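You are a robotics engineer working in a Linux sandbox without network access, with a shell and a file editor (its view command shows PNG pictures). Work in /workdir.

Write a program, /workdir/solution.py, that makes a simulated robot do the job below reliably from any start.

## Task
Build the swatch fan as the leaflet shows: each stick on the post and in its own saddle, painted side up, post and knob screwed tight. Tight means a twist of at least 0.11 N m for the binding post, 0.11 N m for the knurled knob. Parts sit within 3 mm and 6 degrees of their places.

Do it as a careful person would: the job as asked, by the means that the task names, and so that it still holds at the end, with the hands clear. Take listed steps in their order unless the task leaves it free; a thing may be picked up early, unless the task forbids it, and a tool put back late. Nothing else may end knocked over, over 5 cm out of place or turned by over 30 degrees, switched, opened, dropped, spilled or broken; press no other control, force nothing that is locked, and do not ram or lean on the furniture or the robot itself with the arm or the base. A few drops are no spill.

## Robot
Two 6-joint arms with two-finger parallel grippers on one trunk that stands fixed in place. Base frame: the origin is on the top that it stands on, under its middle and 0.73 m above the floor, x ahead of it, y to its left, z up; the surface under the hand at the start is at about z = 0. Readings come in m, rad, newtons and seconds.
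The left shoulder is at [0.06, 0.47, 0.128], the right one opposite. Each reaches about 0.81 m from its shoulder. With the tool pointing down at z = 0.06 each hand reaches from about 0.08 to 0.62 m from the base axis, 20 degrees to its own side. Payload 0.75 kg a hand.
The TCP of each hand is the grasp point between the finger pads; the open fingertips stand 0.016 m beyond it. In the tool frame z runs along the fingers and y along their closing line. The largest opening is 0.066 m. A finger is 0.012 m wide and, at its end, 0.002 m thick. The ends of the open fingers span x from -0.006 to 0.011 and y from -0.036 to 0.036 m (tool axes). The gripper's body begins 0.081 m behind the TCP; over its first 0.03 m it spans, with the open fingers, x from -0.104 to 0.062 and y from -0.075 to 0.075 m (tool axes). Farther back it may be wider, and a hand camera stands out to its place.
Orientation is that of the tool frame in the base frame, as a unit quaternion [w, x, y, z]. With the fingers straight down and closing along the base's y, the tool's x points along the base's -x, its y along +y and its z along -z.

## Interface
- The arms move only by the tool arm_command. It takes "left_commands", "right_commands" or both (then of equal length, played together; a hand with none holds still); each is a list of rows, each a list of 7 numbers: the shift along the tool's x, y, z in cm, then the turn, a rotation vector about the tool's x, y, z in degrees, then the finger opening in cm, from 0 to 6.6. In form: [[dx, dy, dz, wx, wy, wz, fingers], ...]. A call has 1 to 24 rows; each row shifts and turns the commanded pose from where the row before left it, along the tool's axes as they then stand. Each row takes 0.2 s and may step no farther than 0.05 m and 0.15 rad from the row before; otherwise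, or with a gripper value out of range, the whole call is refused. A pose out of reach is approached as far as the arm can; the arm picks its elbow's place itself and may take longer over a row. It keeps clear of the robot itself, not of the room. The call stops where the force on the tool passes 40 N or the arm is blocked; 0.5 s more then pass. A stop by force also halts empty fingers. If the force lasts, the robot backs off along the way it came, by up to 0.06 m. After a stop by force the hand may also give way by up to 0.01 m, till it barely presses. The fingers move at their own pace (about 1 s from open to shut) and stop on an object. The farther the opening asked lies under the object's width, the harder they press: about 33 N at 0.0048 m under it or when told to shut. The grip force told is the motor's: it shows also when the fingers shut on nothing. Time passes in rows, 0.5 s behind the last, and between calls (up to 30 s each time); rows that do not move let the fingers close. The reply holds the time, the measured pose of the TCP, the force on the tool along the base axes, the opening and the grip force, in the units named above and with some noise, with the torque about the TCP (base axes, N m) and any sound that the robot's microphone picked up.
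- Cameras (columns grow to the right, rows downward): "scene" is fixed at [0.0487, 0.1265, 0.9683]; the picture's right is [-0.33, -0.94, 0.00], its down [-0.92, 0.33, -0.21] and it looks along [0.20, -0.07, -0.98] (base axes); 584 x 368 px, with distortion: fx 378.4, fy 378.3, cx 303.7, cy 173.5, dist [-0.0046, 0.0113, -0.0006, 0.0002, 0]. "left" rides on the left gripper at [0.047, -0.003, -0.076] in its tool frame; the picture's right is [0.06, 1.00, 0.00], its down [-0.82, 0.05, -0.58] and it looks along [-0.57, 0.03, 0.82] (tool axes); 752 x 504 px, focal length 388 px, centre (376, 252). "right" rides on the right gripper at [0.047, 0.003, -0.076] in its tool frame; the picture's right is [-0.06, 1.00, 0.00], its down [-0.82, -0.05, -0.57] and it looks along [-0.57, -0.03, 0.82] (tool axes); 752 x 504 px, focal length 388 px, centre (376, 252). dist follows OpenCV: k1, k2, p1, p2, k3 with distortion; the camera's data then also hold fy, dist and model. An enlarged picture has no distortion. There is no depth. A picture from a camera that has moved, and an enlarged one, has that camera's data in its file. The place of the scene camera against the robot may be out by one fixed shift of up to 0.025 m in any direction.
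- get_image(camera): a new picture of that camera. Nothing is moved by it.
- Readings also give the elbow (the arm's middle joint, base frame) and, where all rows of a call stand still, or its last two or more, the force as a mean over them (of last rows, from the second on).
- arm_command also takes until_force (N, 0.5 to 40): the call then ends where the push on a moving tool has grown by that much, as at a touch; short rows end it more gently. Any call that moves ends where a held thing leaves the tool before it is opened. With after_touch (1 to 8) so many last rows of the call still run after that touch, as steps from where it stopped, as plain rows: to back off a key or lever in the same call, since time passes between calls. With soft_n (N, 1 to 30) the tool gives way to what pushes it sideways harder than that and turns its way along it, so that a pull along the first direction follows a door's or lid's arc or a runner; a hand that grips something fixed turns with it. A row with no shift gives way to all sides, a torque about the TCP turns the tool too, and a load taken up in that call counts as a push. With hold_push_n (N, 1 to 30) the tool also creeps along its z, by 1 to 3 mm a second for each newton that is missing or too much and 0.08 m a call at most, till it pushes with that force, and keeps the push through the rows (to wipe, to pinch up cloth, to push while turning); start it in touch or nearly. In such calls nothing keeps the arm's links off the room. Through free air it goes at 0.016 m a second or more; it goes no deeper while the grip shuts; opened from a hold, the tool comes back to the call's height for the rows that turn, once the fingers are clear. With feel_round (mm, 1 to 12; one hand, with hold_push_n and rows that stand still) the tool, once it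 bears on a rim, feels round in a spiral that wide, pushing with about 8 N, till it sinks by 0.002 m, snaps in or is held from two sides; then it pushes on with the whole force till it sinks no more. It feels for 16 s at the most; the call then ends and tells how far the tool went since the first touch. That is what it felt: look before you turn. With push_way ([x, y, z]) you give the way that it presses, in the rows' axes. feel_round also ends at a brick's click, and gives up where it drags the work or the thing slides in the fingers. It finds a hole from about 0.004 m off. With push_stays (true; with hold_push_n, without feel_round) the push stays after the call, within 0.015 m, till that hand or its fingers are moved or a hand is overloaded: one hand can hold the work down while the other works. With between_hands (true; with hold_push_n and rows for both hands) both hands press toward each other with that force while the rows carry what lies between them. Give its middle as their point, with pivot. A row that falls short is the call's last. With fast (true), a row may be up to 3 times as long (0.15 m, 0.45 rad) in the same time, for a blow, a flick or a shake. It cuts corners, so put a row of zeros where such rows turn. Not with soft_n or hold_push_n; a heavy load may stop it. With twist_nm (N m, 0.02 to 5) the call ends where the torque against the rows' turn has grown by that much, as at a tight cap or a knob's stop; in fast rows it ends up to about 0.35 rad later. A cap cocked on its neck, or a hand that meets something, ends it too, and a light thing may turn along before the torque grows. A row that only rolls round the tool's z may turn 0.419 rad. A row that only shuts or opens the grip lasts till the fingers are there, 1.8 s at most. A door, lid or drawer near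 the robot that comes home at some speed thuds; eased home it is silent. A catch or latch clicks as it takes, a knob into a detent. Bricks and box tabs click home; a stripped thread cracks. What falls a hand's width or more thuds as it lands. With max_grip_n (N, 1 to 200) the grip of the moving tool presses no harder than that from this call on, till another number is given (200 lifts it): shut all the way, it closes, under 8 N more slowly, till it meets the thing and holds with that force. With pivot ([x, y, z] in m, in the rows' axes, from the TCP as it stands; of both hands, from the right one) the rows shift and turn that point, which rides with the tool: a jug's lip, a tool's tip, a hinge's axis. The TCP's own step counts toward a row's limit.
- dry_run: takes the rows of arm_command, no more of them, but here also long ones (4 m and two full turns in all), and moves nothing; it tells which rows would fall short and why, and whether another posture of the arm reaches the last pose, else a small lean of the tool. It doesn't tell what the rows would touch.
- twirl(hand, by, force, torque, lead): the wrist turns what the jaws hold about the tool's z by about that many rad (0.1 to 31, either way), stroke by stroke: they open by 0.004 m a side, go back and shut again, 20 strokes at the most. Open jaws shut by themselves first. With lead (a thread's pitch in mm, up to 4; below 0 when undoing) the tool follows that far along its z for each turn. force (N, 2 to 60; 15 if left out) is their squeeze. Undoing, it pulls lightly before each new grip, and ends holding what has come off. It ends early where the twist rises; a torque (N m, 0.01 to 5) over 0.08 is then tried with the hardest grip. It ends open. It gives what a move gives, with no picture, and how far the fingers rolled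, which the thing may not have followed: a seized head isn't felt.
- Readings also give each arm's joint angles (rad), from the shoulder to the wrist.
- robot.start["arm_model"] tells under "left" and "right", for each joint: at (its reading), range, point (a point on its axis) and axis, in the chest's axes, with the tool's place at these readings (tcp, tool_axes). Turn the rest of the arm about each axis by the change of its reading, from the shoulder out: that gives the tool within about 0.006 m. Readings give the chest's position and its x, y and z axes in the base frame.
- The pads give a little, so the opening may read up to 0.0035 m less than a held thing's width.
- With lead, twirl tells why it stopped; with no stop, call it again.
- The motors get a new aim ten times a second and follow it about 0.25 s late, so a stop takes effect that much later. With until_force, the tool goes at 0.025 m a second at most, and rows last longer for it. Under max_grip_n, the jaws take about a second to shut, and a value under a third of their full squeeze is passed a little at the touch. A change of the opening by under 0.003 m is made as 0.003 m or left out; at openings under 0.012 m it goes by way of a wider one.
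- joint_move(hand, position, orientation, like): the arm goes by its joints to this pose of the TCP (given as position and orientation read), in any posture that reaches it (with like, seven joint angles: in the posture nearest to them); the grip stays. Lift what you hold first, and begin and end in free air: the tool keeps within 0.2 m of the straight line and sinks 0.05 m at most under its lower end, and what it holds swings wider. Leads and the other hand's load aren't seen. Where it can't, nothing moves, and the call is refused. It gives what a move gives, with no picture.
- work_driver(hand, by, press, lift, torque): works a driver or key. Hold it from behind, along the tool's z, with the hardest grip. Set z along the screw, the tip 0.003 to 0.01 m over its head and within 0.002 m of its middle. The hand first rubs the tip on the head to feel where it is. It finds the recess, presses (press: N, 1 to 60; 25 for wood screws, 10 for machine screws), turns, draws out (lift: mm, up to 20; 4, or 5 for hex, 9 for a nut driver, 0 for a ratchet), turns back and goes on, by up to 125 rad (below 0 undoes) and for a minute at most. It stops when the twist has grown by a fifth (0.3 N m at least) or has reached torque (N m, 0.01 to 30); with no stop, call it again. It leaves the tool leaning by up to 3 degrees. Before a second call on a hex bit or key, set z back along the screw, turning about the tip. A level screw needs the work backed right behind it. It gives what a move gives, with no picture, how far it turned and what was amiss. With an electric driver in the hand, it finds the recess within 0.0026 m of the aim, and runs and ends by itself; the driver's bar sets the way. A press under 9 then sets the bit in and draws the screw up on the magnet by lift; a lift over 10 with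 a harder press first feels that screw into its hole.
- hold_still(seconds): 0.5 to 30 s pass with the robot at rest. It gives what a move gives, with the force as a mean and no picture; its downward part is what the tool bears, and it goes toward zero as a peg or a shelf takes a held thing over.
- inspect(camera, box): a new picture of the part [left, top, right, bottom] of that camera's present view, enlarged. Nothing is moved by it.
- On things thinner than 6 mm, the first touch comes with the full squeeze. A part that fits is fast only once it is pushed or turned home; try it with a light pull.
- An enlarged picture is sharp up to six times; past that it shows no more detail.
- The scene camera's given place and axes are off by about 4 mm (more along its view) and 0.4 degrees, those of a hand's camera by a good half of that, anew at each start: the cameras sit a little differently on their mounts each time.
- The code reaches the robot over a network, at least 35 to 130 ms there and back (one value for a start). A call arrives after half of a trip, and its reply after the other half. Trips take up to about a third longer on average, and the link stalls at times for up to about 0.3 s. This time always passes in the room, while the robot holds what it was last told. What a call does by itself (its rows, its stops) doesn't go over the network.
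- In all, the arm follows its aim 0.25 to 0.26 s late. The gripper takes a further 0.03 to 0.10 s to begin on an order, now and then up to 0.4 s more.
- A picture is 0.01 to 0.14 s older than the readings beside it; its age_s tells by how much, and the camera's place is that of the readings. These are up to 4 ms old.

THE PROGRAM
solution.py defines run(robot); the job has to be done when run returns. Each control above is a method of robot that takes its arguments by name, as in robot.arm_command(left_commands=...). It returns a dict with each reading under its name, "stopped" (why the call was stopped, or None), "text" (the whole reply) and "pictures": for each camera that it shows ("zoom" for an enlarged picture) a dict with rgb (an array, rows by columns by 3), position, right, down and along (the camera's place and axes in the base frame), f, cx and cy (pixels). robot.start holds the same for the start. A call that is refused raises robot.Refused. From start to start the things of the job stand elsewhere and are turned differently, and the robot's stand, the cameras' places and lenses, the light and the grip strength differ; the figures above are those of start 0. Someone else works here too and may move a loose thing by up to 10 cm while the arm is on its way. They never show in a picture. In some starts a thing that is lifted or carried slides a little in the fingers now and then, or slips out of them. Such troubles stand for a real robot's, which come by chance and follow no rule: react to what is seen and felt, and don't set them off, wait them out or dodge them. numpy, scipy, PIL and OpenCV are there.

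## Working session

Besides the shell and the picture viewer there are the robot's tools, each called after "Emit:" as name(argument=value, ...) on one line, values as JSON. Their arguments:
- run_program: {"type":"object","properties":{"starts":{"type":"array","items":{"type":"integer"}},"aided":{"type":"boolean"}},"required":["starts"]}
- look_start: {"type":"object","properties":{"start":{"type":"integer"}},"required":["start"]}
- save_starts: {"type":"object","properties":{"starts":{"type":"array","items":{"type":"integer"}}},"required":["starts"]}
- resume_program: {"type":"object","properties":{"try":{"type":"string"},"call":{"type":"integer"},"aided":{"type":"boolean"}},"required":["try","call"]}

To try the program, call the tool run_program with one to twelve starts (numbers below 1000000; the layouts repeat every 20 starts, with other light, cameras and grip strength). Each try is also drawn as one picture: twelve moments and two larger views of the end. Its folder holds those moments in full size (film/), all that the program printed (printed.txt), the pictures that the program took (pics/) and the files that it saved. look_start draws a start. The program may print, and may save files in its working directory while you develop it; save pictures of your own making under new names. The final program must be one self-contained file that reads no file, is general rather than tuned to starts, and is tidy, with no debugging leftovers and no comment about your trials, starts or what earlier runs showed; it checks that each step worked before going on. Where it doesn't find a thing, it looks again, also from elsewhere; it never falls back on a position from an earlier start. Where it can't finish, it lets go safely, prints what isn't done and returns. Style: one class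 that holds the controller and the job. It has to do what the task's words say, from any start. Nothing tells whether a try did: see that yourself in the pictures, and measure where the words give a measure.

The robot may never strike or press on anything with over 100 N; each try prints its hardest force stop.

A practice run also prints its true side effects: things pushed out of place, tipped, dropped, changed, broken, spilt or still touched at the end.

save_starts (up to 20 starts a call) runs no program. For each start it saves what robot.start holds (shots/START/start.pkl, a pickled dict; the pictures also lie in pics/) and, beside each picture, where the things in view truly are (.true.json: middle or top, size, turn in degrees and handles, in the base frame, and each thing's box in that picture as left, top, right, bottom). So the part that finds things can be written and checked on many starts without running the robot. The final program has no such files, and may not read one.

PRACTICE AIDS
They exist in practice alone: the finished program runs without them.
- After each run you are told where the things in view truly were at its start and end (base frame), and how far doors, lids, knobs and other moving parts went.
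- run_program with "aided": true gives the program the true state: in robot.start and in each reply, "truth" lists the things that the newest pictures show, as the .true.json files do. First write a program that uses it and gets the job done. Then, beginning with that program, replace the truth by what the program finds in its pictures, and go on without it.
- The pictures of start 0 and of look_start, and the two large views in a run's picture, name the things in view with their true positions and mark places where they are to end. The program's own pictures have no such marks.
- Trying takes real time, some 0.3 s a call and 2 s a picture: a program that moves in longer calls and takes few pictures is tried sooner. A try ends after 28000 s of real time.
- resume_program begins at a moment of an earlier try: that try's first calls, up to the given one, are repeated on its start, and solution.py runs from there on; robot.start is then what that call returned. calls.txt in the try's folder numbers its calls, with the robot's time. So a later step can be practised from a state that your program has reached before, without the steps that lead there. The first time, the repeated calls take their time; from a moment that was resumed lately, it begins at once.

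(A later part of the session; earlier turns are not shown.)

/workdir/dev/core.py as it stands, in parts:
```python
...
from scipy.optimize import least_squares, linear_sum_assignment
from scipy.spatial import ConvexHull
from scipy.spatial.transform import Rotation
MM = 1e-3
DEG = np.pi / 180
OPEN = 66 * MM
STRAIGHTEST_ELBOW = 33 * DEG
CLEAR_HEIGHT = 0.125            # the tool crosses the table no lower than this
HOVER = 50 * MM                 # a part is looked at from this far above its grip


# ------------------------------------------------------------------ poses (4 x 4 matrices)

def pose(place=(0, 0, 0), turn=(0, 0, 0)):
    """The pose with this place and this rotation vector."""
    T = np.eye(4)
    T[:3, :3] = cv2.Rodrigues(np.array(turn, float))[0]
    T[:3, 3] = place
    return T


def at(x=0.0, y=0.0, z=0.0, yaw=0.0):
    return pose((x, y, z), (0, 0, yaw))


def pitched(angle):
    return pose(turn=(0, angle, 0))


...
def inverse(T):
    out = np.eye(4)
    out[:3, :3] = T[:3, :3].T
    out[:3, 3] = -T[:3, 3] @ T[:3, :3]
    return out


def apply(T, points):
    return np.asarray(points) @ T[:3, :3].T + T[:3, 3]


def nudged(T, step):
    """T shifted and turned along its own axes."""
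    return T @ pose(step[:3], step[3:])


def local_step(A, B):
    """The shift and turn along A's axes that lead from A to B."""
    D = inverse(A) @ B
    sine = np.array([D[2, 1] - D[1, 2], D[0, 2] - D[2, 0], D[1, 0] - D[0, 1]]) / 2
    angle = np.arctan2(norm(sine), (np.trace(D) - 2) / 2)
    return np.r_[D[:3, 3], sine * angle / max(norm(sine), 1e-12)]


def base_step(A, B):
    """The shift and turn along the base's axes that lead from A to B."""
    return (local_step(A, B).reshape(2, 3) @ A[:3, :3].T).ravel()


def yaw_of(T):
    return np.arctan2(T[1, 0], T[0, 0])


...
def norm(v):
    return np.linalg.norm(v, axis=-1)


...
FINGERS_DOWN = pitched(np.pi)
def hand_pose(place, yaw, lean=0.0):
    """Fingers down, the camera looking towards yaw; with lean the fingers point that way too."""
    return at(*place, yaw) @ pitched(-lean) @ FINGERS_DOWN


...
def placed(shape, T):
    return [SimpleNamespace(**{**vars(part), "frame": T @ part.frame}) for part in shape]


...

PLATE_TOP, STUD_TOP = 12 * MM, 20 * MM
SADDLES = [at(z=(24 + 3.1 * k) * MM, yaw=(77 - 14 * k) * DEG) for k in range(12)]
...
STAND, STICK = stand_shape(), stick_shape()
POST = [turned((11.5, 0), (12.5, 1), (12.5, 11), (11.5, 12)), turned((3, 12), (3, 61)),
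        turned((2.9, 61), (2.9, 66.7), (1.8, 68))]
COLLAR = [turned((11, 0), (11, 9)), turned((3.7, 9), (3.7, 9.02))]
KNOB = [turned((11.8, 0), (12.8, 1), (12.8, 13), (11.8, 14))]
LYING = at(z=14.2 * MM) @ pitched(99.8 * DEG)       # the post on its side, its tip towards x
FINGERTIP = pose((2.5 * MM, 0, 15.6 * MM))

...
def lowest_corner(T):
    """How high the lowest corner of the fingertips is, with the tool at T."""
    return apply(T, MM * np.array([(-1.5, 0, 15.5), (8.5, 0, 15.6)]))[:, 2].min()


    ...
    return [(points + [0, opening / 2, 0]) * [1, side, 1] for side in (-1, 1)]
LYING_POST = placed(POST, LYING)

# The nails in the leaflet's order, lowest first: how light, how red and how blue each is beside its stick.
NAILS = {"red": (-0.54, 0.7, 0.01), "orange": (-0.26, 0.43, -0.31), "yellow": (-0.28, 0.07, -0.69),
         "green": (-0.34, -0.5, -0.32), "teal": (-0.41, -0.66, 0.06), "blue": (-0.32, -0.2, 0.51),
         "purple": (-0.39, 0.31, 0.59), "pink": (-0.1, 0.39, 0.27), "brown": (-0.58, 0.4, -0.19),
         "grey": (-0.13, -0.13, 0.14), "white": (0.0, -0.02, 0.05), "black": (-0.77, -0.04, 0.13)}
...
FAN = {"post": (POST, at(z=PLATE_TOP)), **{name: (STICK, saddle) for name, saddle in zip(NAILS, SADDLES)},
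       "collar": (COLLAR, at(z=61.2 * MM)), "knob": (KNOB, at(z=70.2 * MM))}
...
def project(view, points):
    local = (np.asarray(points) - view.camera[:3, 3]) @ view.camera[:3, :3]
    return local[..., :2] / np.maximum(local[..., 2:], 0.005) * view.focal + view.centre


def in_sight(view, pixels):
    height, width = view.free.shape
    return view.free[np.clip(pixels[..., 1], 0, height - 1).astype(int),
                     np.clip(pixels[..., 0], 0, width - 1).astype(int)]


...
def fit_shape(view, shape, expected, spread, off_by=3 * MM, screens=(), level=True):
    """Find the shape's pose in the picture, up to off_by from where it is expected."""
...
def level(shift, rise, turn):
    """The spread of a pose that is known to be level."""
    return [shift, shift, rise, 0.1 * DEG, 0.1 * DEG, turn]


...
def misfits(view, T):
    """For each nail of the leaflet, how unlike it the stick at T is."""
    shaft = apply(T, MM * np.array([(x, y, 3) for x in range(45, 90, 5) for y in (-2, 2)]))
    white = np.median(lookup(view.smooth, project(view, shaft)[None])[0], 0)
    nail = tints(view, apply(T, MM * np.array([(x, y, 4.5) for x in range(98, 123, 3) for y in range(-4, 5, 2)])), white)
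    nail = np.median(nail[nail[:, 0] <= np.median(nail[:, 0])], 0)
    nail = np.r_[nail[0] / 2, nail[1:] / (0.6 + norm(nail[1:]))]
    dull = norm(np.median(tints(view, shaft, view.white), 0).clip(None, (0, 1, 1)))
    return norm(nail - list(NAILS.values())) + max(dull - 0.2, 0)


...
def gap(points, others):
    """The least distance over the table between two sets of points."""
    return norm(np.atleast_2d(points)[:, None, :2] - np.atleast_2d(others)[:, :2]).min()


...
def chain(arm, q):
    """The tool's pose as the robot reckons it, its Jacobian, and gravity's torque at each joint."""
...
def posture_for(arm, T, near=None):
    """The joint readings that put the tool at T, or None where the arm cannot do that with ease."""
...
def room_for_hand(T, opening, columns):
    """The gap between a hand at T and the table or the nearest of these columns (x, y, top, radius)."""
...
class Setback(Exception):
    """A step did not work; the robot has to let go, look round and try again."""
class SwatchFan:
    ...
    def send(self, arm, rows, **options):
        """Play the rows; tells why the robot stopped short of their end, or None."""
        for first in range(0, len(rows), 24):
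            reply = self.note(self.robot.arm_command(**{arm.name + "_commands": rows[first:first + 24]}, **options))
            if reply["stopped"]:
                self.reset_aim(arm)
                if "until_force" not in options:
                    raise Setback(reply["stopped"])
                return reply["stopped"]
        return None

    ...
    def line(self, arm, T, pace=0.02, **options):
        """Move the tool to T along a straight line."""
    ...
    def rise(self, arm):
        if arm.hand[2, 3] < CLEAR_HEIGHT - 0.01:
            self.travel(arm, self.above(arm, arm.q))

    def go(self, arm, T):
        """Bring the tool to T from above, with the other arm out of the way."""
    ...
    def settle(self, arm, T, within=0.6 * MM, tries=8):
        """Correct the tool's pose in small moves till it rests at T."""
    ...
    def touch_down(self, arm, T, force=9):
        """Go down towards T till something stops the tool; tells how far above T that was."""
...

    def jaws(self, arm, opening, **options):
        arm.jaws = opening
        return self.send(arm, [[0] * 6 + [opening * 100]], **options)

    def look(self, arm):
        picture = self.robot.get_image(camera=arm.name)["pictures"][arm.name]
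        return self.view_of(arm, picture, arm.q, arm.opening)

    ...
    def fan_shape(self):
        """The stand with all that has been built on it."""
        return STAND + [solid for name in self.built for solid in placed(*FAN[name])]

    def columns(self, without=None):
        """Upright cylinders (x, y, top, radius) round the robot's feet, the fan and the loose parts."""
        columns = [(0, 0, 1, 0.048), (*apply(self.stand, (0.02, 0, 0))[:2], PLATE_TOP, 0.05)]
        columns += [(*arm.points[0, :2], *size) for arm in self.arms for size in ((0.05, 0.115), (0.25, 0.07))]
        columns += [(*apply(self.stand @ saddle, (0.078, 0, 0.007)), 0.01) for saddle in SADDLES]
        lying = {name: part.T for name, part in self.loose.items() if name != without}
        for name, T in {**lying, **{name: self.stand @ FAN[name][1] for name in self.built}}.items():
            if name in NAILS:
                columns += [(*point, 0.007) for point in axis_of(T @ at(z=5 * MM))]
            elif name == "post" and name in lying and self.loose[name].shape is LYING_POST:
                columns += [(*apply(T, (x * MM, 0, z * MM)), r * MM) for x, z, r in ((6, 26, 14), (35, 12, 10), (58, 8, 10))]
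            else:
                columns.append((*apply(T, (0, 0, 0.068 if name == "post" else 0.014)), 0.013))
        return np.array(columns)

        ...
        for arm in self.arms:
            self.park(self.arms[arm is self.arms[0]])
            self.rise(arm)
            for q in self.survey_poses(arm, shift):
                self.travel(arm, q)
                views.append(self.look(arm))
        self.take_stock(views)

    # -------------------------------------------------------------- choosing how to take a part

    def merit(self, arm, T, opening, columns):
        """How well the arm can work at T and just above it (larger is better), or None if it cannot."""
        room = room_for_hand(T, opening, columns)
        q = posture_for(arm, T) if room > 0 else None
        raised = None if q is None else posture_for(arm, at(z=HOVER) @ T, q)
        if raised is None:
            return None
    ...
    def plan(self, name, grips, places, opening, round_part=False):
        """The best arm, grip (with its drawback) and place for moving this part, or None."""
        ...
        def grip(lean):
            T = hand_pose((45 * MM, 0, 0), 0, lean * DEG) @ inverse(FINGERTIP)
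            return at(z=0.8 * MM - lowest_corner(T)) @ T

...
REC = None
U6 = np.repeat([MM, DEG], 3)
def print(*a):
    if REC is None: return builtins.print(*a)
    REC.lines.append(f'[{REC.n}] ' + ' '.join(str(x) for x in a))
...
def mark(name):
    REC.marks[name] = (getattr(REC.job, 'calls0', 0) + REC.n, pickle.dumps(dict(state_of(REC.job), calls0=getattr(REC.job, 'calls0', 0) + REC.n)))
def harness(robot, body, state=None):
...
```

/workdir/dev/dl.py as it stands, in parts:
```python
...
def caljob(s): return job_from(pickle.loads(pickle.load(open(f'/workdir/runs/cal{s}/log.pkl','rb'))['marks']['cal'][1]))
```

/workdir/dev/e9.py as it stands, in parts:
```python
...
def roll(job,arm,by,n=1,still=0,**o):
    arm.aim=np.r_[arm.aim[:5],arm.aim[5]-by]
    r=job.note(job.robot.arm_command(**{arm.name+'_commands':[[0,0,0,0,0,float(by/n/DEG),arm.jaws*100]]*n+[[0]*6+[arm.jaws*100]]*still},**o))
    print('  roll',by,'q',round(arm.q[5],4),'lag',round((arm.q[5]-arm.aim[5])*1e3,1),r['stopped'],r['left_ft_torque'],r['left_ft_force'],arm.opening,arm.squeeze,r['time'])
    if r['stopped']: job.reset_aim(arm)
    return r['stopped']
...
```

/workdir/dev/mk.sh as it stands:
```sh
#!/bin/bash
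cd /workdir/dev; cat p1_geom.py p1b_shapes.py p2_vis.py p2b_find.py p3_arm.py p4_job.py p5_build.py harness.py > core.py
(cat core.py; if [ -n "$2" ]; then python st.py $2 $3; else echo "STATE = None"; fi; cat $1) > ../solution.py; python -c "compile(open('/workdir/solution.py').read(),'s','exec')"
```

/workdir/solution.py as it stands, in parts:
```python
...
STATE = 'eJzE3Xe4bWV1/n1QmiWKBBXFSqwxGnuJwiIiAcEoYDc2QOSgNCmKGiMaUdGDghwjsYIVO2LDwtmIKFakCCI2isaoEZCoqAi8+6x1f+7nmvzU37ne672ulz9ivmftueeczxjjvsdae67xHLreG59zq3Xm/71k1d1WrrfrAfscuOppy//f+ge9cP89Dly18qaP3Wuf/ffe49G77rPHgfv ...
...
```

```bash
cd /workdir/dev && cat > t23.py <<'E'
from dl import *
import core
core.print=lambda *a:None
def sgrip(lean,r=32):
    T=hand_pose((r*MM,0,0),0,lean*DEG)@inverse(FINGERTIP)
    return at(z=-3*MM-lowest_corner(T))@T
def rgrip(lean,h=2):
    T=hand_pose((0,0,0),0,lean*DEG)@inverse(FINGERTIP)
    return at(z=h*MM-lowest_corner(T))@T
for s in range(20):
    j=caljob(s); t=time.time()
    if s==0: print(j.arms[0].limits)
    out=[]
    for name in FAN:
        if name in NAILS:
            pl=j.stand@FAN[name][1]; pl[2,3]=0.075
            p=j.plan(name,[(abs(l)/5,sgrip(l)) for l in (0,12,24,-12,-24)],[pl],0.024)
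        elif name!='post':
            pls=[j.stand@at(z=0.08,yaw=y*DEG) for y in range(-90,91,15)]
            p=j.plan(name,[(abs(l)/5,rgrip(l)) for l in ((0,) if name=='knob' else (0,15,30))],pls,0.04,True)
        else: p=None
        if name!='post': out.append('----' if p is None else f"{p.arm.name[0]}{round(np.arctan2(p.grip[0,2],-p.grip[2,2])/DEG)}:{round(p.merit)}")
        j.loose.pop(name); j.built.append(name)
    print(s,(j.stand[:2,3]*1e3).round(),round(yaw_of(j.stand)/DEG),' '.join(out),round(time.time()-t))
E
python t23.py
```

```text
[[-3.05  3.05]
 [-1.82  1.22]
 [ 0.03  3.11]
 [-3.05  3.05]
 [-1.83  2.2 ]
 [-3.05  3.05]]
0 [248.  68.] 1 l24:30 l0:33 l24:31 l0:33 l24:30 l0:33 l24:31 l0:34 l24:34 l0:38 l0:37 r0:36 l15:36 l0:38 2
1 [241. -34.] 0 r0:33 l0:33 r0:35 l0:34 r0:34 l12:32 r0:35 l12:33 r0:37 l12:35 l12:35 r0:36 r30:23 r0:39 2
2 [189. -34.] 0 r0:34 l0:33 r0:35 l0:33 r-12:32 l0:33 r0:34 l0:34 r0:37 l12:35 l12:35 r0:36 r0:36 r0:19 2
3 [241. 115.] 0 l12:32 l0:33 l24:30 l0:34 l0:33 l0:33 l12:34 l0:35 l12:37 l0:38 l0:38 r-12:30 l30:17 l0:39 1
4 [199.  12.] 0 l24:30 l0:34 r0:34 l0:33 l24:31 l0:33 r-12:26 l0:34 l24:34 l0:38 l0:38 r0:35 r0:39 r0:31 2
5 [197. -37.] 1 r0:34 l-12:24 r0:35 r24:29 r0:34 l-12:30 r0:35 ---- r0:37 l12:30 ---- r0:37 r0:38 l0:32 2
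6 [196.  15.] 0 r0:34 l0:33 r0:35 l-12:31 r0:34 l0:33 r0:34 l0:34 r0:37 l0:38 l0:38 r0:37 r30:12 r0:39 2
7 [204.  15.] 0 r0:33 l0:33 r0:36 l0:35 r0:34 l0:34 r0:34 l0:33 r0:37 l0:37 l0:38 r0:37 l15:21 ---- 1
8 [242.  13.] 0 l24:30 l0:33 r12:32 l0:33 l24:30 l0:34 r0:34 l0:34 l24:33 l0:37 l0:38 r0:37 l0:39 r0:38 2
9 [191.  15.] 0 r0:35 l0:32 r0:35 l0:32 r0:34 l0:33 r0:35 l0:34 r0:37 l0:37 l0:37 r0:36 l15:35 r0:23 2
10 [245. -33.] 1 r0:34 l0:33 r0:35 l0:35 r0:33 l12:33 r0:35 l12:31 r0:37 l12:36 l12:35 r0:37 l15:36 l0:21 2
11 [193.  14.] 1 r0:35 l0:33 r0:19 l-12:31 r0:35 l0:34 r0:34 l0:33 r0:37 l0:38 l0:37 r0:36 l0:38 l0:27 2
12 [241. -34.] -1 r0:34 r24:31 r0:35 r12:33 r0:33 l0:29 r0:35 r12:33 r0:37 l12:33 r24:28 r0:37 r0:39 r0:21 2
13 [243. -34.] 0 r0:34 l0:33 r0:35 l0:35 r0:33 l12:32 r0:35 l12:33 r0:38 l12:18 l12:35 r0:36 r15:36 r0:39 2
14 [250.  63.] -1 l24:30 l0:33 r24:29 l0:33 l12:33 l0:33 r24:23 l0:36 r-24:32 l0:38 l0:38 r0:36 ---- l0:33 1
15 [201.  20.] 1 r12:33 l-24:12 r12:33 l0:33 r0:34 l-12:30 r0:34 l-12:32 r0:37 l0:37 l0:28 r0:37 l0:33 ---- 1
16 [249.  62.] -1 l12:31 l0:35 l12:33 l0:33 l24:29 l0:34 l12:34 l0:36 l24:34 l0:37 l0:37 r0:36 l0:40 l0:38 2
17 [194.  14.] -1 r0:35 l0:33 r0:34 l0:33 r0:34 l0:33 r0:34 l0:35 r0:36 l0:38 l0:38 r0:37 r0:39 l0:31 2
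18 [250.  67.] 0 r24:29 l0:33 ---- l0:34 l24:25 l0:34 l24:21 l0:35 r-24:30 l0:38 l0:38 r0:34 l15:19 l0:27 1
19 [189. 113.] 0 l12:32 l0:33 l24:30 l0:32 l0:35 l0:33 l12:34 l0:35 l12:36 l0:37 l0:37 l12:36 l0:38 ---- 1
```

```bash
cd /workdir/dev && python - <<'E'
import re
s=open('p5_build.py').read()
head=s[:s.index('    # -------------------------------------------------------------- choosing how to take a part')]
new='''    # -------------------------------------------------------------- choosing how to move a part

    def merit(self, arm, T, opening, columns):
        """How well the arm can work at T and just above it: up to 20, and minus infinity if it cannot."""
        room = room_for_hand(T, opening, columns)
        q = posture_for(arm, T) if room > 0 else None
        raised = None if q is None else posture_for(arm, at(z=HOVER) @ T, q)
        if raised is None:
            return -np.inf
        if len(self.clutter):
            room = min(room, 0.02 + room_for_hand(T, opening, np.c_[self.clutter, np.tile((0.12, 0), (len(self.clutter), 1))]))
        ease = np.array([raised[2] - STRAIGHTEST_ELBOW, abs(q[4]) - 15 * DEG, *np.minimum(q - arm.limits[:, 0], arm.limits[:, 1] - q)])
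        return min(room / MM, 20) - np.maximum(12 - ease / DEG, 0).sum() - 0.5 * abs(q[5]) - self.chance.uniform(0, 1)

    def best_of(self, arm, poses, grip, opening, columns):
        merits = [self.merit(arm, T @ grip, opening, columns) for T in poses]
        return max(merits), poses[np.argmax(merits)]

    def plan(self, name, grips, places):
        """The best arm, grip and place for moving a loose part; the merit is that of both ends together."""
        part, columns = self.loose[name], self.columns(without=name)
        best = SimpleNamespace(merit=-np.inf, name=name, shape=part.shape, width=width_of(part.shape))
        best.opening = best.width + 15 * MM
        for arm in self.arms if places else []:
            for drawback, grip in grips:
                taking, source = self.best_of(arm, all_turns(part.shape, part.T), grip, best.opening, columns)
                if taking + 20 - drawback > best.merit:
                    putting, place = self.best_of(arm, places, grip, best.opening, columns[columns[:, 3] != POST_COLUMN])
                    if taking + putting - drawback > best.merit:
                        vars(best).update(merit=taking + putting - drawback, arm=arm, grip=grip, place=place, source=source)
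        print('plan', name, best.merit > -np.inf and (best.arm.name, round(best.merit, 1), 'lean', round(np.arctan2(best.grip[0, 2], -best.grip[2, 2]) / DEG), 'place', (best.place[:3, 3] * 1e3).round(), round(yaw_of(best.place @ best.grip @ FINGERS_DOWN) / DEG), 'from', round(yaw_of(best.source @ best.grip @ FINGERS_DOWN) / DEG)))  #D
        return best

    def next_step(self, name, shape, T):
        """The grips (each with its drawback) and the places for the step that this part needs next."""
        if shape is LYING_POST:
            return ([(0, pinch(45 * MM, -35 * DEG, 0.8 * MM)), (3, pinch(45 * MM, -28 * DEG, 0.8 * MM))],
                    [at(z=1 * MM) @ spot @ pitched(6 * DEG) @ inverse(LYING) for spot in self.handy_places(name, POST)])
        seat = self.stand @ FAN[name][1]
        if shape is STICK:
            seat[2, 3] = max(seat[2, 3] + 5 * MM, 45 * MM)
            return stick_grips(T, (0, 12, 24, -12, -24)), [seat]
        return round_grips((0, 15, 30)) if shape is COLLAR else [(0, SCREW_GRIP)], all_turns(shape, seat)

    def free_places(self, name, shape, count=10):
        """Poses on the bare table, near the stand and well apart, in which a part of this shape has room."""
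        columns = self.columns(without=name)
        x, y = np.meshgrid(np.arange(0.06, 0.5, 0.005), np.arange(-0.4, 0.4, 0.005), indexing="ij")
        grid = np.dstack([x, y])
        room = np.minimum(cKDTree(self.marks).query(grid)[0], (norm(grid[:, :, None] - columns[:, :2]) - columns[:, 3]).min(2))
        room = np.pad(room[1:-1, 1:-1], 1)
        half = 64 * MM if shape is STICK else 34 * MM if shape is LYING_POST else 0
        yaws = np.arange(0, 360, 20 if half else 360) * DEG
        axes = np.linspace(-half, half, 13)[:, None, None] * np.c_[np.cos(yaws), np.sin(yaws)]
        cells = np.clip(np.round((grid[:, :, None, None] + axes - grid[0, 0]) / 0.005).astype(int), 0, np.subtract(x.shape, 1))
        room = room[cells[..., 0], cells[..., 1]].min(2)
        fits = room > (18 if shape is STICK else 26) * MM
        liking = np.minimum(room.max(2), 0.045) - norm(grid - self.stand[:2, 3]) / 10
        spots, places = [], []
        for cell in sorted(map(tuple, np.argwhere(fits.any(2))), key=lambda cell: -liking[cell]):
            if len(spots) < count and all(norm(grid[cell] - spot) > 0.045 for spot in spots):
                spots.append(grid[cell])
                places += [at(*grid[cell], 0, yaw) @ at(-half) for yaw in yaws[fits[cell]]]
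        return places

    def handy_places(self, name, shape):
        """Free places from which one of the arms could do the part's next step."""
        grips, places = self.next_step(name, shape, np.eye(4))
        columns, opening = self.columns(without=name), width_of(shape) + 15 * MM
        able = [(self.best_of(arm, places, grip, opening, columns[columns[:, 3] != POST_COLUMN])[0] - drawback, arm, grip)
                for arm in self.arms for drawback, grip in grips if places]
        able = sorted(able, key=lambda option: -option[0])[:3]
        return [T for place in self.free_places(name, shape)
                if any(putting + self.merit(arm, T @ grip, opening, columns) > GOOD_PLAN + 4
                       for putting, arm, grip in able if putting > 0 for T in all_turns(shape, place))
                for T in all_turns(shape, place)]

    def plan_relay(self, name):
        """Plan to put a part that neither arm can bring on from where it is in a handier place."""
        part = self.loose[name]
        if part.shape is LYING_POST:
            grips = [(abs(lean) / 10, pinch(38 * MM, lean * DEG, 0.8 * MM, yaw)) for lean in (0, -20, 20, -35, 35) for yaw in (0, np.pi)]
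        elif part.shape is STICK:
            grips = stick_grips(np.eye(4), (0, 12, -12, 24, -24)) + stick_grips(np.eye(4), (0, 12, -12, 24, -24), np.pi)
        else:
            grips = round_grips((0, 15, 30, 45))
        return self.plan(name, grips, self.handy_places(name, part.shape))

    # -------------------------------------------------------------- taking and putting down

    def locate(self, plan, T, off_by):
        """Look at the part that is expected at T, and give its pose."""
        view = self.look(plan.arm)
        turns = (0, -6, 6, -12, 12) if plan.shape is LYING_POST else (0,)
        fit = max((fit_shape(view, plan.shape, T @ at(yaw=turn * DEG), level(5 * MM, 4 * MM, 4 * DEG), off_by) for turn in turns),
                  key=lambda fit: fit.score)
        print(' locate', plan.name, round(fit.score, 2), fit.count, local_step(T, fit.T) / U6, fit.doubt[:3] / MM, 'z', round(fit.T[2, 3] / MM, 1))  #D
        REC.log[-1]['fits'] = [('lying' if plan.shape is LYING_POST else plan.name, fit.T)]  #D
        if fit.score < 0.4:
            raise Setback(f"the {plan.name} is not where it was")
        if plan.shape is STICK and in_sight(view, project(view, apply(fit.T, NAIL_POINTS))).all():
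            unlike = dict(zip(NAILS, misfits(view, fit.T)))
            print('  colour', round(unlike[plan.name], 2), min(unlike, key=unlike.get), round(min(unlike.values()), 2))  #D
            if unlike[plan.name] > min(unlike.values()) + 0.2:
                raise Setback(f"another stick lies where the {plan.name} one was")
        return fit.T

    def take(self, plan):
        """Pick the part up as planned; gives its pose in the tool frame."""
        arm, T = plan.arm, plan.source
        self.go(arm, at(z=HOVER) @ T @ plan.grip)
        T = self.locate(plan, T, 12 * MM)
        self.line(arm, at(z=20 * MM) @ T @ plan.grip)
        T = self.locate(plan, T, 3 * MM)
        self.jaws(arm, plan.opening)
        if plan.source[2, 3] < 7 * MM:
            self.line(arm, at(z=7 * MM) @ T @ plan.grip)
            self.touch_down(arm, at(z=-9 * MM) @ T @ plan.grip)
            print(' table at', round(lowest_corner(arm.hand) * 1e3, 1), 'seen', round(T[2, 3] * 1e3, 1))  #D
            T[2, 3] = lowest_corner(arm.hand)
        self.line(arm, T @ plan.grip, pace=0.01)
        self.settle(arm, T @ plan.grip, 1.0 * MM)
        self.jaws(arm, 0)
        print(' gripped', plan.name, arm.opening, arm.squeeze, local_step(T @ plan.grip, arm.hand) / U6)  #D
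        self.check_grip(plan)
        held = nudged(inverse(plan.grip), local_step(inverse(plan.grip), inverse(arm.hand) @ T) * (1, 0, 1, 0, 1, 0))
        self.line(arm, at(z=25 * MM) @ arm.hand, pace=0.01)
        return held

    @staticmethod
    def check_grip(plan):
        if not -4 * MM < plan.arm.opening - plan.width < 2 * MM:
            raise Setback(f"the {plan.name} is not between the fingers")

    def let_go(self, plan):
        self.jaws(plan.arm, plan.opening)
        self.line(plan.arm, at(z=HOVER / 2) @ plan.arm.hand)
        self.jaws(plan.arm, OPEN)

    def set_down(self, plan, held):
        """Put the held part on the table at the planned place and draw back; gives its pose."""
        arm = plan.arm
        grip = plan.place @ inverse(held)
        self.go(arm, at(z=15 * MM) @ grip)
        self.check_grip(plan)
        self.touch_down(arm, at(z=-8 * MM) @ grip)
        print(' set down', base_step(grip, arm.hand) / U6)  #D
        rest = arm.hand @ held
        self.jaws(arm, plan.opening)
        self.jaws(arm, 50 * MM)
        self.line(arm, at(z=0.02) @ arm.hand @ at(z=-0.03))
        self.rise(arm)
        self.jaws(arm, OPEN)
        return rest

    # -------------------------------------------------------------- building

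    def sight(self, plan, stand, T, off_by):
        """Find both the fan and the part that is expected at T in one picture; gives their poses."""
        view = self.look(plan.arm)
        part = fit_shape(view, plan.shape, T, [2 * MM, 0.7 * MM, 2 * MM, 2 * DEG, 4 * DEG, 1.5 * DEG], 4 * MM, level=False)
        fan = fit_shape(view, self.fan_shape(), stand, [4 * MM] * 3 + [0.4 * DEG] * 2 + [2 * DEG], off_by,
                        screens=placed(plan.shape, part.T))
        print(' sight', plan.name, 'part', round(part.score, 2), part.count, local_step(T, part.T) / U6, 'fan', round(fan.score, 2), fan.count, local_step(stand, fan.T) / U6, 'rel', local_step(fan.T @ inverse(self.stand) @ plan.place, part.T)[[0, 1, 3, 4, 5]] / U6[[0, 1, 3, 4, 5]], 'z', round((inverse(fan.T) @ part.T)[2, 3] / MM, 1))  #D
        REC.log[-1]['fits'] = [(plan.name, part.T), (list(self.built), fan.T)]  #D
        if fan.score < 0.35:
            raise Setback("the stand is not where it was")
        if part.score < 0.3:
            raise Setback(f"the {plan.name} has shifted in the fingers")
        return fan.T, part.T

    def thread(self, plan, held):
        """Lower the held part over the stud or the post as far as it goes; gives the stand's pose."""
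        arm, stand = plan.arm, self.stand
        turn = at(yaw=yaw_of(inverse(stand) @ plan.place))
        tip, seat = STUD_TOP if plan.shape is POST else POST_TOP, FAN[plan.name][1][2, 3]

        def goal(height):
            return stand @ at(z=height) @ turn @ inverse(held)

        def observe(off_by=3 * MM):
            nonlocal stand, held
            self.check_grip(plan)
            stand, part = self.sight(plan, stand, arm.hand @ held, off_by)
            held = inverse(arm.hand) @ part
            return local_step(stand @ turn, part)

        self.go(arm, goal(tip + 12 * MM))
        observe(8 * MM)
        for _ in range(3):
            for _ in range(4):
                self.line(arm, goal(tip + 2.5 * MM))
                self.settle(arm, goal(tip + 2.5 * MM), tries=4)
                if norm(observe()[:2]) < 0.9 * MM:
                    break
            self.touch_down(arm, goal(tip - 8 * MM))
            miss = observe()
            if norm(miss[:2]) < 1.6 * MM and miss[2] < tip - 2.5 * MM:
                break
            self.line(arm, at(z=10 * MM) @ arm.hand)
        else:
            raise Setback(f"the {plan.name} does not go on")
        if plan.shape in (STICK, COLLAR):
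            for _ in range(3):
                height = seat + max(0.5 * MM, 1 * MM - lowest_corner(inverse(held)))
                self.touch_down(arm, goal(height))
                miss = observe()
                if miss[2] < height + 1.5 * MM and abs(miss[5]) < 1 * DEG:
                    break
        return stand

    def screw(self, plan):
        """Turn the part down in strokes of the wrist, and then slowly up to the twist that makes it tight."""
        arm = plan.arm
        for _ in range(12):
            if self.roll(arm, arm.q[5] + STROKE_END, 0.15, LEAD, twist_nm=0.1):
                if self.roll(arm, min(0.6, arm.q[5] - arm.limits[5, 0] - 0.02), 0.03, twist_nm=TIGHT):
                    return
            self.jaws(arm, plan.opening)
            self.roll(arm, arm.q[5] - STROKE_END, 0.41)
            T = arm.hand @ inverse(SCREW_GRIP)
            for _ in range(3):
                fit = fit_shape(self.look(arm), plan.shape, T, level(2 * MM, 2 * MM, 0.1 * DEG), 4 * MM)
                T, miss = fit.T, local_step(fit.T @ SCREW_GRIP, arm.hand)
                print('  regrip', round(fit.score, 2), miss / U6, (T[:3, 3] - self.stand[:3, 3]) / MM)  #D
                REC.log[-1]['fits'] = [(plan.name, fit.T)]  #D
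                if norm(miss[:3] * (1, 1, 0.5)) < 1 * MM:
                    break
                self.settle(arm, at(*T[:3, 3], yaw_of(T)) @ SCREW_GRIP, tries=4)
            self.jaws(arm, 0)
            self.check_grip(plan)
        raise Setback(f"the {plan.name} does not get tight")

    def check_place(self, plan, stand):
        """See that the part which has just been let go lies in its place."""
        seat = FAN[plan.name][1] if plan.shape is STICK else inverse(self.stand) @ plan.place
        stand, part = self.sight(plan, stand, stand @ seat, 3 * MM)
        self.stand = at(*stand[:2, 3], 0, yaw_of(stand))

    def fit(self, name):
        """Bring one part from the table to its place on the stand."""
        for _ in range(4):
            part = self.loose[name]
            plan = self.plan(name, *self.next_step(name, part.shape, part.T))
            relay = self.plan_relay(name) if plan.merit < GOOD_PLAN else plan
            if max(plan.merit, relay.merit) == -np.inf:
                raise Setback(f"the {name} is out of reach")
            if relay.merit > plan.merit + 6:
                rest = self.set_down(relay, self.take(relay))
                part.T = at(*rest[:2, 3], 0, yaw_of(rest))
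            elif part.shape is LYING_POST:
                rest = self.set_down(plan, self.take(plan)) @ LYING
                part.shape, part.T = POST, at(*rest[:2, 3])
            else:
                stand = self.thread(plan, self.take(plan))
                mark(name + '_on')  #D
                if part.shape in (POST, KNOB):
                    self.screw(plan)
                self.let_go(plan)
                self.check_place(plan, stand)
                self.built.append(name)
                del self.loose[name]
                return
        raise Setback(f"the {name} cannot be brought to the stand")
'''
head=head.replace('''                columns.append((*apply(T, (0, 0, 0.068 if name == "post" else 0.014)), 0.013))''','''                columns.append((*apply(T, (0, 0, 0.068 if name == "post" else 0.014)), POST_COLUMN if name in self.built else 0.013))''')
open('p5_build.py','w').write(head+new)
s=open('p1b_shapes.py').read()
s=s.replace('PLATE_TOP, STUD_TOP = 12 * MM, 20 * MM','PLATE_TOP, STUD_TOP, POST_TOP = 12 * MM, 20 * MM, 80 * MM\nPOST_COLUMN = 12 * MM')
s=s.replace('''LYING_POST = placed(POST, LYING)
''','')
s=s.replace('FINGERTIP = pose(','LYING_POST = placed(POST, LYING)\nFINGERTIP = pose(')
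s+='''
NAIL_POINTS = MM * np.array([(x, y, 4.5) for x in range(98, 123, 3) for y in range(-4, 5, 2)])


# ------------------------------------------------------------------ grips (poses of the tool in a part's frame)

def pinch(x, lean, height, yaw=0.0):
    """The grip with the fingertips at x and their lowest corner at this height."""
    T = hand_pose((x, 0, 0), yaw, lean) @ inverse(FINGERTIP)
    return at(z=height - lowest_corner(T)) @ T


SCREW_GRIP = pinch(-2.5 * MM, 0, 2 * MM)


def round_grips(leans):
    return [(abs(lean) / 5, pinch(0, lean * DEG, 1.5 * MM)) for lean in leans]


def stick_grips(T, leans, yaw=0.0):
    """Grips on the edges of the stick at T; on its rest the fingertips can go below it."""
    return [(abs(lean) / 5, pinch(32 * MM, lean * DEG, (-2.5 - abs(lean) / 16 if T[2, 3] > 7 * MM else 0.2) * MM, yaw))
            for lean in leans]


def width_of(shape):
    return MM * (11.5 if shape is STICK else 6 if shape is LYING_POST else 22 if shape is COLLAR else 25)


def all_turns(shape, T):
    """The poses that are as good as T for a part of this shape."""
    return [T] if shape is STICK or shape is LYING_POST else [T @ at(yaw=yaw * DEG) for yaw in range(0, 360, 20)]
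'''
open('p1b_shapes.py','w').write(s)
s=open('p2b_find.py').read()
s=s.replace("apply(T, MM * np.array([(x, y, 4.5) for x in range(98, 123, 3) for y in range(-4, 5, 2)]))","apply(T, NAIL_POINTS)")
open('p2b_find.py','w').write(s)
s=open('p1_geom.py').read()
s=s.replace("import ConvexHull","import ConvexHull, cKDTree").replace('''HOVER = 50 * MM                 # a part is looked at from this far above its grip
''','''HOVER = 50 * MM                 # a part is looked at from this far above its grip
GOOD_PLAN = 20                  # a plan of less merit is weighed against moving the part first
STROKE_END = 2.6                # the wrist's angle at either end of a screwing stroke
LEAD = 1.2 * MM                 # the threads' advance in one turn
TIGHT = 0.18                    # the twist in N m at which screwing ends
''')
open('p1_geom.py','w').write(s)
s=open('p4_job.py').read()
s=s.replace('''                if "until_force" not in options:
''','''                print('  stop:', reply["stopped"], reply[arm.name + "_ft_force"], reply[arm.name + "_ft_torque"])  #D
                if not options or "left the tool" in reply["stopped"]:
''')
s=s.replace('''    def jaws(self, arm, opening, **options):
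        arm.jaws = opening
        return self.send(arm, [[0] * 6 + [opening * 100]], **options)
''','''    def roll(self, arm, angle, step, lead=0.0, **options):
        """Turn the tool about its own axis, advancing by lead in each turn."""
        count, advance = int(abs(angle) / step) + 1, lead * angle / (2 * np.pi)
        T, jacobian, _ = chain(arm, arm.aim)
        arm.aim = arm.aim + np.linalg.solve(jacobian, np.r_[advance * T[:3, 2], angle * T[:3, 2]])
        print('  roll', round(angle, 2), 'from', round(arm.q[5], 2), options)  #D
        return self.send(arm, [[0, 0, advance * 100 / count, 0, 0, angle / count / DEG, arm.jaws * 100]] * count, **options)

    def jaws(self, arm, opening):
        arm.jaws = opening
        self.send(arm, [[0] * 6 + [opening * 100]])
''')
open('p4_job.py','w').write(s)
s=open('p5_build.py').read()
s=s.replace("if plan.shape in (STICK, COLLAR):","if plan.name not in SCREWS:").replace("if part.shape in (POST, KNOB):","if name in SCREWS:")
open('p5_build.py','w').write(s)
s=open('p1b_shapes.py').read()
s=s.replace("NAIL_POINTS = ",'SCREWS = "post", "knob"\nNAIL_POINTS = ')
open('p1b_shapes.py','w').write(s)
E
cat > e10.py <<'E'
def body(job, rec):
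    job.jaws(job.arms[0],job.arms[0].jaws)
    for name in list(FAN)[:UPTO]:
        if name in job.built: continue
        rec.tag=name; job.fit(name); mark(name)
        print('truth',[(t['name'][:6],t['centre'],t['yaw'],t['tilt'],t['foot_top_z'][0]) for t in rec.log[-1]['reply'].get('truth',[]) if norm(np.array(t['centre'][:2])-job.stand[:2,3])<0.08][-4:], rec.last['time'])
UPTO=4
def run(robot): harness(robot, body, STATE)
E
./mk.sh e10.py 018_start0 up; cat > t24.py <<'E'
from dl import *
import core
core.print=lambda *a:None
for s in map(int,sys.argv[1:]):
    j=caljob(s); t=time.time(); out=[]
    for name in FAN:
        for k in range(4):
            part=j.loose[name]
            plan=j.plan(name,*j.next_step(name,part.shape,part.T)); relay=j.plan_relay(name) if plan.merit<GOOD_PLAN else plan
            f=lambda p:f"{p.arm.name[0]}{round(np.arctan2(p.grip[0,2],-p.grip[2,2])/DEG)}:{round(p.merit)}"
            if max(plan.merit,relay.merit)==-np.inf: out.append(name+' FAIL'); break
            if relay.merit>plan.merit+6: part.T=relay.place; out.append(f'[{name} relay {f(relay)} ({plan.merit:.0f}) {(relay.place[:2,3]*1e3).round()}]')
            elif part.shape is LYING_POST: part.shape,part.T=POST,at(*(plan.place@LYING)[:2,3]); out.append(f'[up {f(plan)} {(part.T[:2,3]*1e3).round()}]')
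            else:
                if plan.merit<25: out.append(name+' '+f(plan))
                break
        j.loose.pop(name); j.built.append(name)
    builtins.print(s,' '.join(out),round(time.time()-t),flush=True)
E
(python t24.py 0 1 2 3 4 5 6 7 8 9 > /tmp/a.txt & python t24.py 10 11 12 13 14 15 16 17 18 19 > /tmp/b.txt; wait; cat /tmp/a.txt /tmp/b.txt)
```

```text
0 [up l-35:39 [130.  70.]] teal l24:23 blue l0:25 [purple relay r0:36 (20) [171.  48.]] pink l0:24 brown l24:24 8
1 [post relay l0:38 (-inf) [359.   7.]] [up l-35:38 [115.  40.]] blue l0:25 pink l12:22 collar l30:23 11
2 [post relay r20:35 (-inf) [  66. -160.]] [up r-35:29 [ 140. -165.]] teal r-12:24 blue l0:24 purple r0:24 pink l0:24 [knob relay l30:25 (-inf) [315.  95.]] 15
3 [post relay l20:36 (16) [109.  83.]] [up l-35:33 [115.  45.]] blue l0:25 purple l12:23 pink l0:24 black r-12:25 collar l30:16 17
4 [up l-35:39 [145. 140.]] teal r-12:25 blue l0:23 [purple relay r0:36 (15) [126.  78.]] pink l0:23 brown l24:23 6
5 [post relay l0:39 (12) [352.  68.]] [up l-28:26 [135.  85.]] orange l-12:24 [blue relay l0:35 (20) [434. 161.]] purple r0:24 [pink relay l0:35 (-inf) [434. 161.]] grey l0:21 [white relay l0:40 (-inf) [116.  77.]] 20
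6 [up l-28:36 [330.  60.]] blue l0:23 purple r0:24 pink l0:23 collar r30:15 10
7 [post relay l20:36 (-inf) [ 71. 140.]] [up l-35:25 [135. 130.]] blue l0:24 purple r0:25 pink l0:23 collar l15:18 [knob relay r45:19 (-inf) [ 165. -120.]] 16
8 [up r-28:24 [165.  90.]] teal l24:23 blue l0:24 purple r0:25 pink l0:24 brown l24:25 6
9 [up l-28:34 [325.  15.]] blue l0:24 purple r0:24 pink l0:23 knob r0:24 5
10 [post relay r20:36 (-inf) [169.  -2.]] [up r-28:32 [125. -75.]] blue l0:25 purple r0:25 [pink relay l0:34 (20) [146.  37.]] knob l0:23 16
11 [up l-35:39 [115.  95.]] yellow r0:20 blue l0:24 purple r0:24 pink l0:23 knob l0:25 4
12 [up l-35:37 [ 120. -125.]] blue l0:22 pink r12:23 grey l12:23 [white relay l0:38 (19) [383.  85.]] knob r0:19 8
13 [up l-28:36 [120.  25.]] blue l0:24 purple r0:24 pink l12:22 [grey relay l0:22 (9) [159.   3.]] 6
14 [up l-35:24 [130.  90.]] blue l0:25 [purple relay r0:36 (19) [109. 113.]] pink l0:25 brown r-12:24 [collar relay l45:11 (-inf) [90. 65.]] 9
15 [post relay l-20:32 (15) [273. 199.]] [up l-35:39 [130.  50.]] [orange relay l0:34 (11) [109.  32.]] blue l-12:21 purple r0:23 pink l-12:22 [white relay l0:39 (18) [331. 147.]] [knob relay r15:23 (-inf) [ 105. -115.]] 19
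16 [post relay l0:39 (-inf) [99. 17.]] [up l-28:26 [175.  90.]] teal r12:24 blue l0:24 purple l12:24 pink l0:25 brown r-12:25 12
17 [post relay l20:37 (8) [132. -96.]] [up r-35:28 [ 130. -100.]] blue l0:25 purple r0:24 pink l0:24 knob r0:24 13
18 [up l-28:36 [175. -35.]] [yellow relay r0:28 (9) [167. -30.]] [teal relay r0:36 (18) [181.  73.]] blue l0:25 [purple relay r0:36 (12) [146. -22.]] pink l0:24 brown r-24:22 collar l30:18 18
19 [post relay l20:38 (-inf) [104. 132.]] [up l-35:26 [115.  30.]] blue l0:24 purple l12:22 pink l0:23 [knob relay l30:20 (-inf) [115. 220.]] 12call 98
```

```bash
cd /workdir/dev && python - <<'E'
s=open('p5_build.py').read()
s=s.replace("columns[columns[:, 3] != POST_COLUMN]","columns").replace("POST_COLUMN if name in self.built else 0.013","0.013")
s=s.replace('''        room = room_for_hand(T, opening, columns)
        q =''','''        if gap(T[:3, 3], self.stand[:3, 3]) < 0.05:
            columns = columns[norm(columns[:, :2] - self.stand[:2, 3]) > 0.07]
        room = room_for_hand(T, opening, columns)
        q =''')
open('p5_build.py','w').write(s)
s=open('p1b_shapes.py').read()
s=s.replace('\nPOST_COLUMN = 12 * MM','')
open('p1b_shapes.py','w').write(s)
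E
./mk.sh e10.py 018_start0 up
```

```text
call 98
```

Emit:
resume_program(try="018_start0", call=98, aided=true)

```text
start 0: the program ran to its end; ended at 351 s after 137 calls; force stops 0; side effects: fan red is still touched; picture: runs/023_start0/film.png
truly, at the start (base frame, m): swatch stick middle [0.25, -0.166, 0.018], turned -74.0 degrees; swatch stick middle [0.35, 0.322, 0.018], turned 83.0 degrees; swatch stick middle [0.352, -0.139, 0.018], turned -74.0 degrees; swatch stick middle [0.245, 0.333, 0.018], turned 83.0 degrees; swatch stick middle [0.181, -0.184, 0.018], turned -76.0 degrees; swatch stick middle [0.384, 0.319, 0.018], turned 84.0 degrees; swatch stick middle [0.282, -0.157, 0.018], turned -76.0 degrees; swatch stick middle [0.279, 0.329, 0.018], turned 84.0 degrees; swatch stick middle [0.216, -0.175, 0.018], turned -75.0 degrees; swatch stick middle [0.417, 0.316, 0.018], turned 85.0 degrees; swatch stick middle [0.313, 0.326, 0.018], turned 85.0 degrees; swatch stick middle [0.317, -0.148, 0.018], turned -75.0 degrees; spacer collar middle [0.435, 0.037, 0.005], turned -106.0 degrees; binding post middle [0.14, 0.286, 0.009], turned 63.0 degrees; knurled knob middle [0.415, 0.192, 0.007], turned 21.0 degrees; fan stand middle [0.275, 0.065, 0.032], turned -90.0 degrees
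truly, at the end (base frame, m): swatch stick middle [0.258, 0.119, 0.048], turned 75.0 degrees; swatch stick middle [0.35, 0.322, 0.018], turned 83.0 degrees; swatch stick middle [0.352, -0.139, 0.018], turned -74.0 degrees; swatch stick middle [0.181, -0.184, 0.018], turned -76.0 degrees; swatch stick middle [0.384, 0.319, 0.018], turned 84.0 degrees; swatch stick middle [0.282, -0.157, 0.018], turned -76.0 degrees; swatch stick middle [0.279, 0.329, 0.018], turned 84.0 degrees; swatch stick middle [0.216, -0.175, 0.018], turned -75.0 degrees; swatch stick middle [0.417, 0.316, 0.018], turned 85.0 degrees; swatch stick middle [0.313, 0.326, 0.018], turned 85.0 degrees; swatch stick middle [0.317, -0.148, 0.018], turned -75.0 degrees; spacer collar middle [0.435, 0.037, 0.005], turned -106.0 degrees; binding post middle [0.244, 0.067, 0.046], turned -3.0 degrees; knurled knob middle [0.415, 0.192, 0.007], turned 21.0 degrees; fan stand middle [0.274, 0.066, 0.032], turned -92.0 degrees; stick rest middle [0.331, 0.322, 0.008], turned -96.0 degrees
Traceback (most recent call last):
  File "solution.py", line 1312, in harness
    try: body(job, rec)
         ~~~~^^^^^^^^^^
  File "solution.py", line 1331, in body
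    rec.tag=name; job.fit(name); mark(name)
                  ~~~~~~~^^^^^^
  File "solution.py", line 1257, in fit
    stand = self.thread(plan, self.take(plan))
  File "solution.py", line 1209, in thread
    miss = observe()
  File "solution.py", line 1186, in observe
    stand, part = self.sight(plan, stand, arm.hand @ held, off_by)
                  ~~~~~~~~~~^^^^^^^^^^^^^^^^^^^^^^^^^^^^^^^^^^^^^^
  File "solution.py", line 1171, in sight
    raise Setback(f"the {plan.name} has shifted in the fingers")
<run_path>.Setback: the red has shifted in the fingers

calls 137 cpu 5
```

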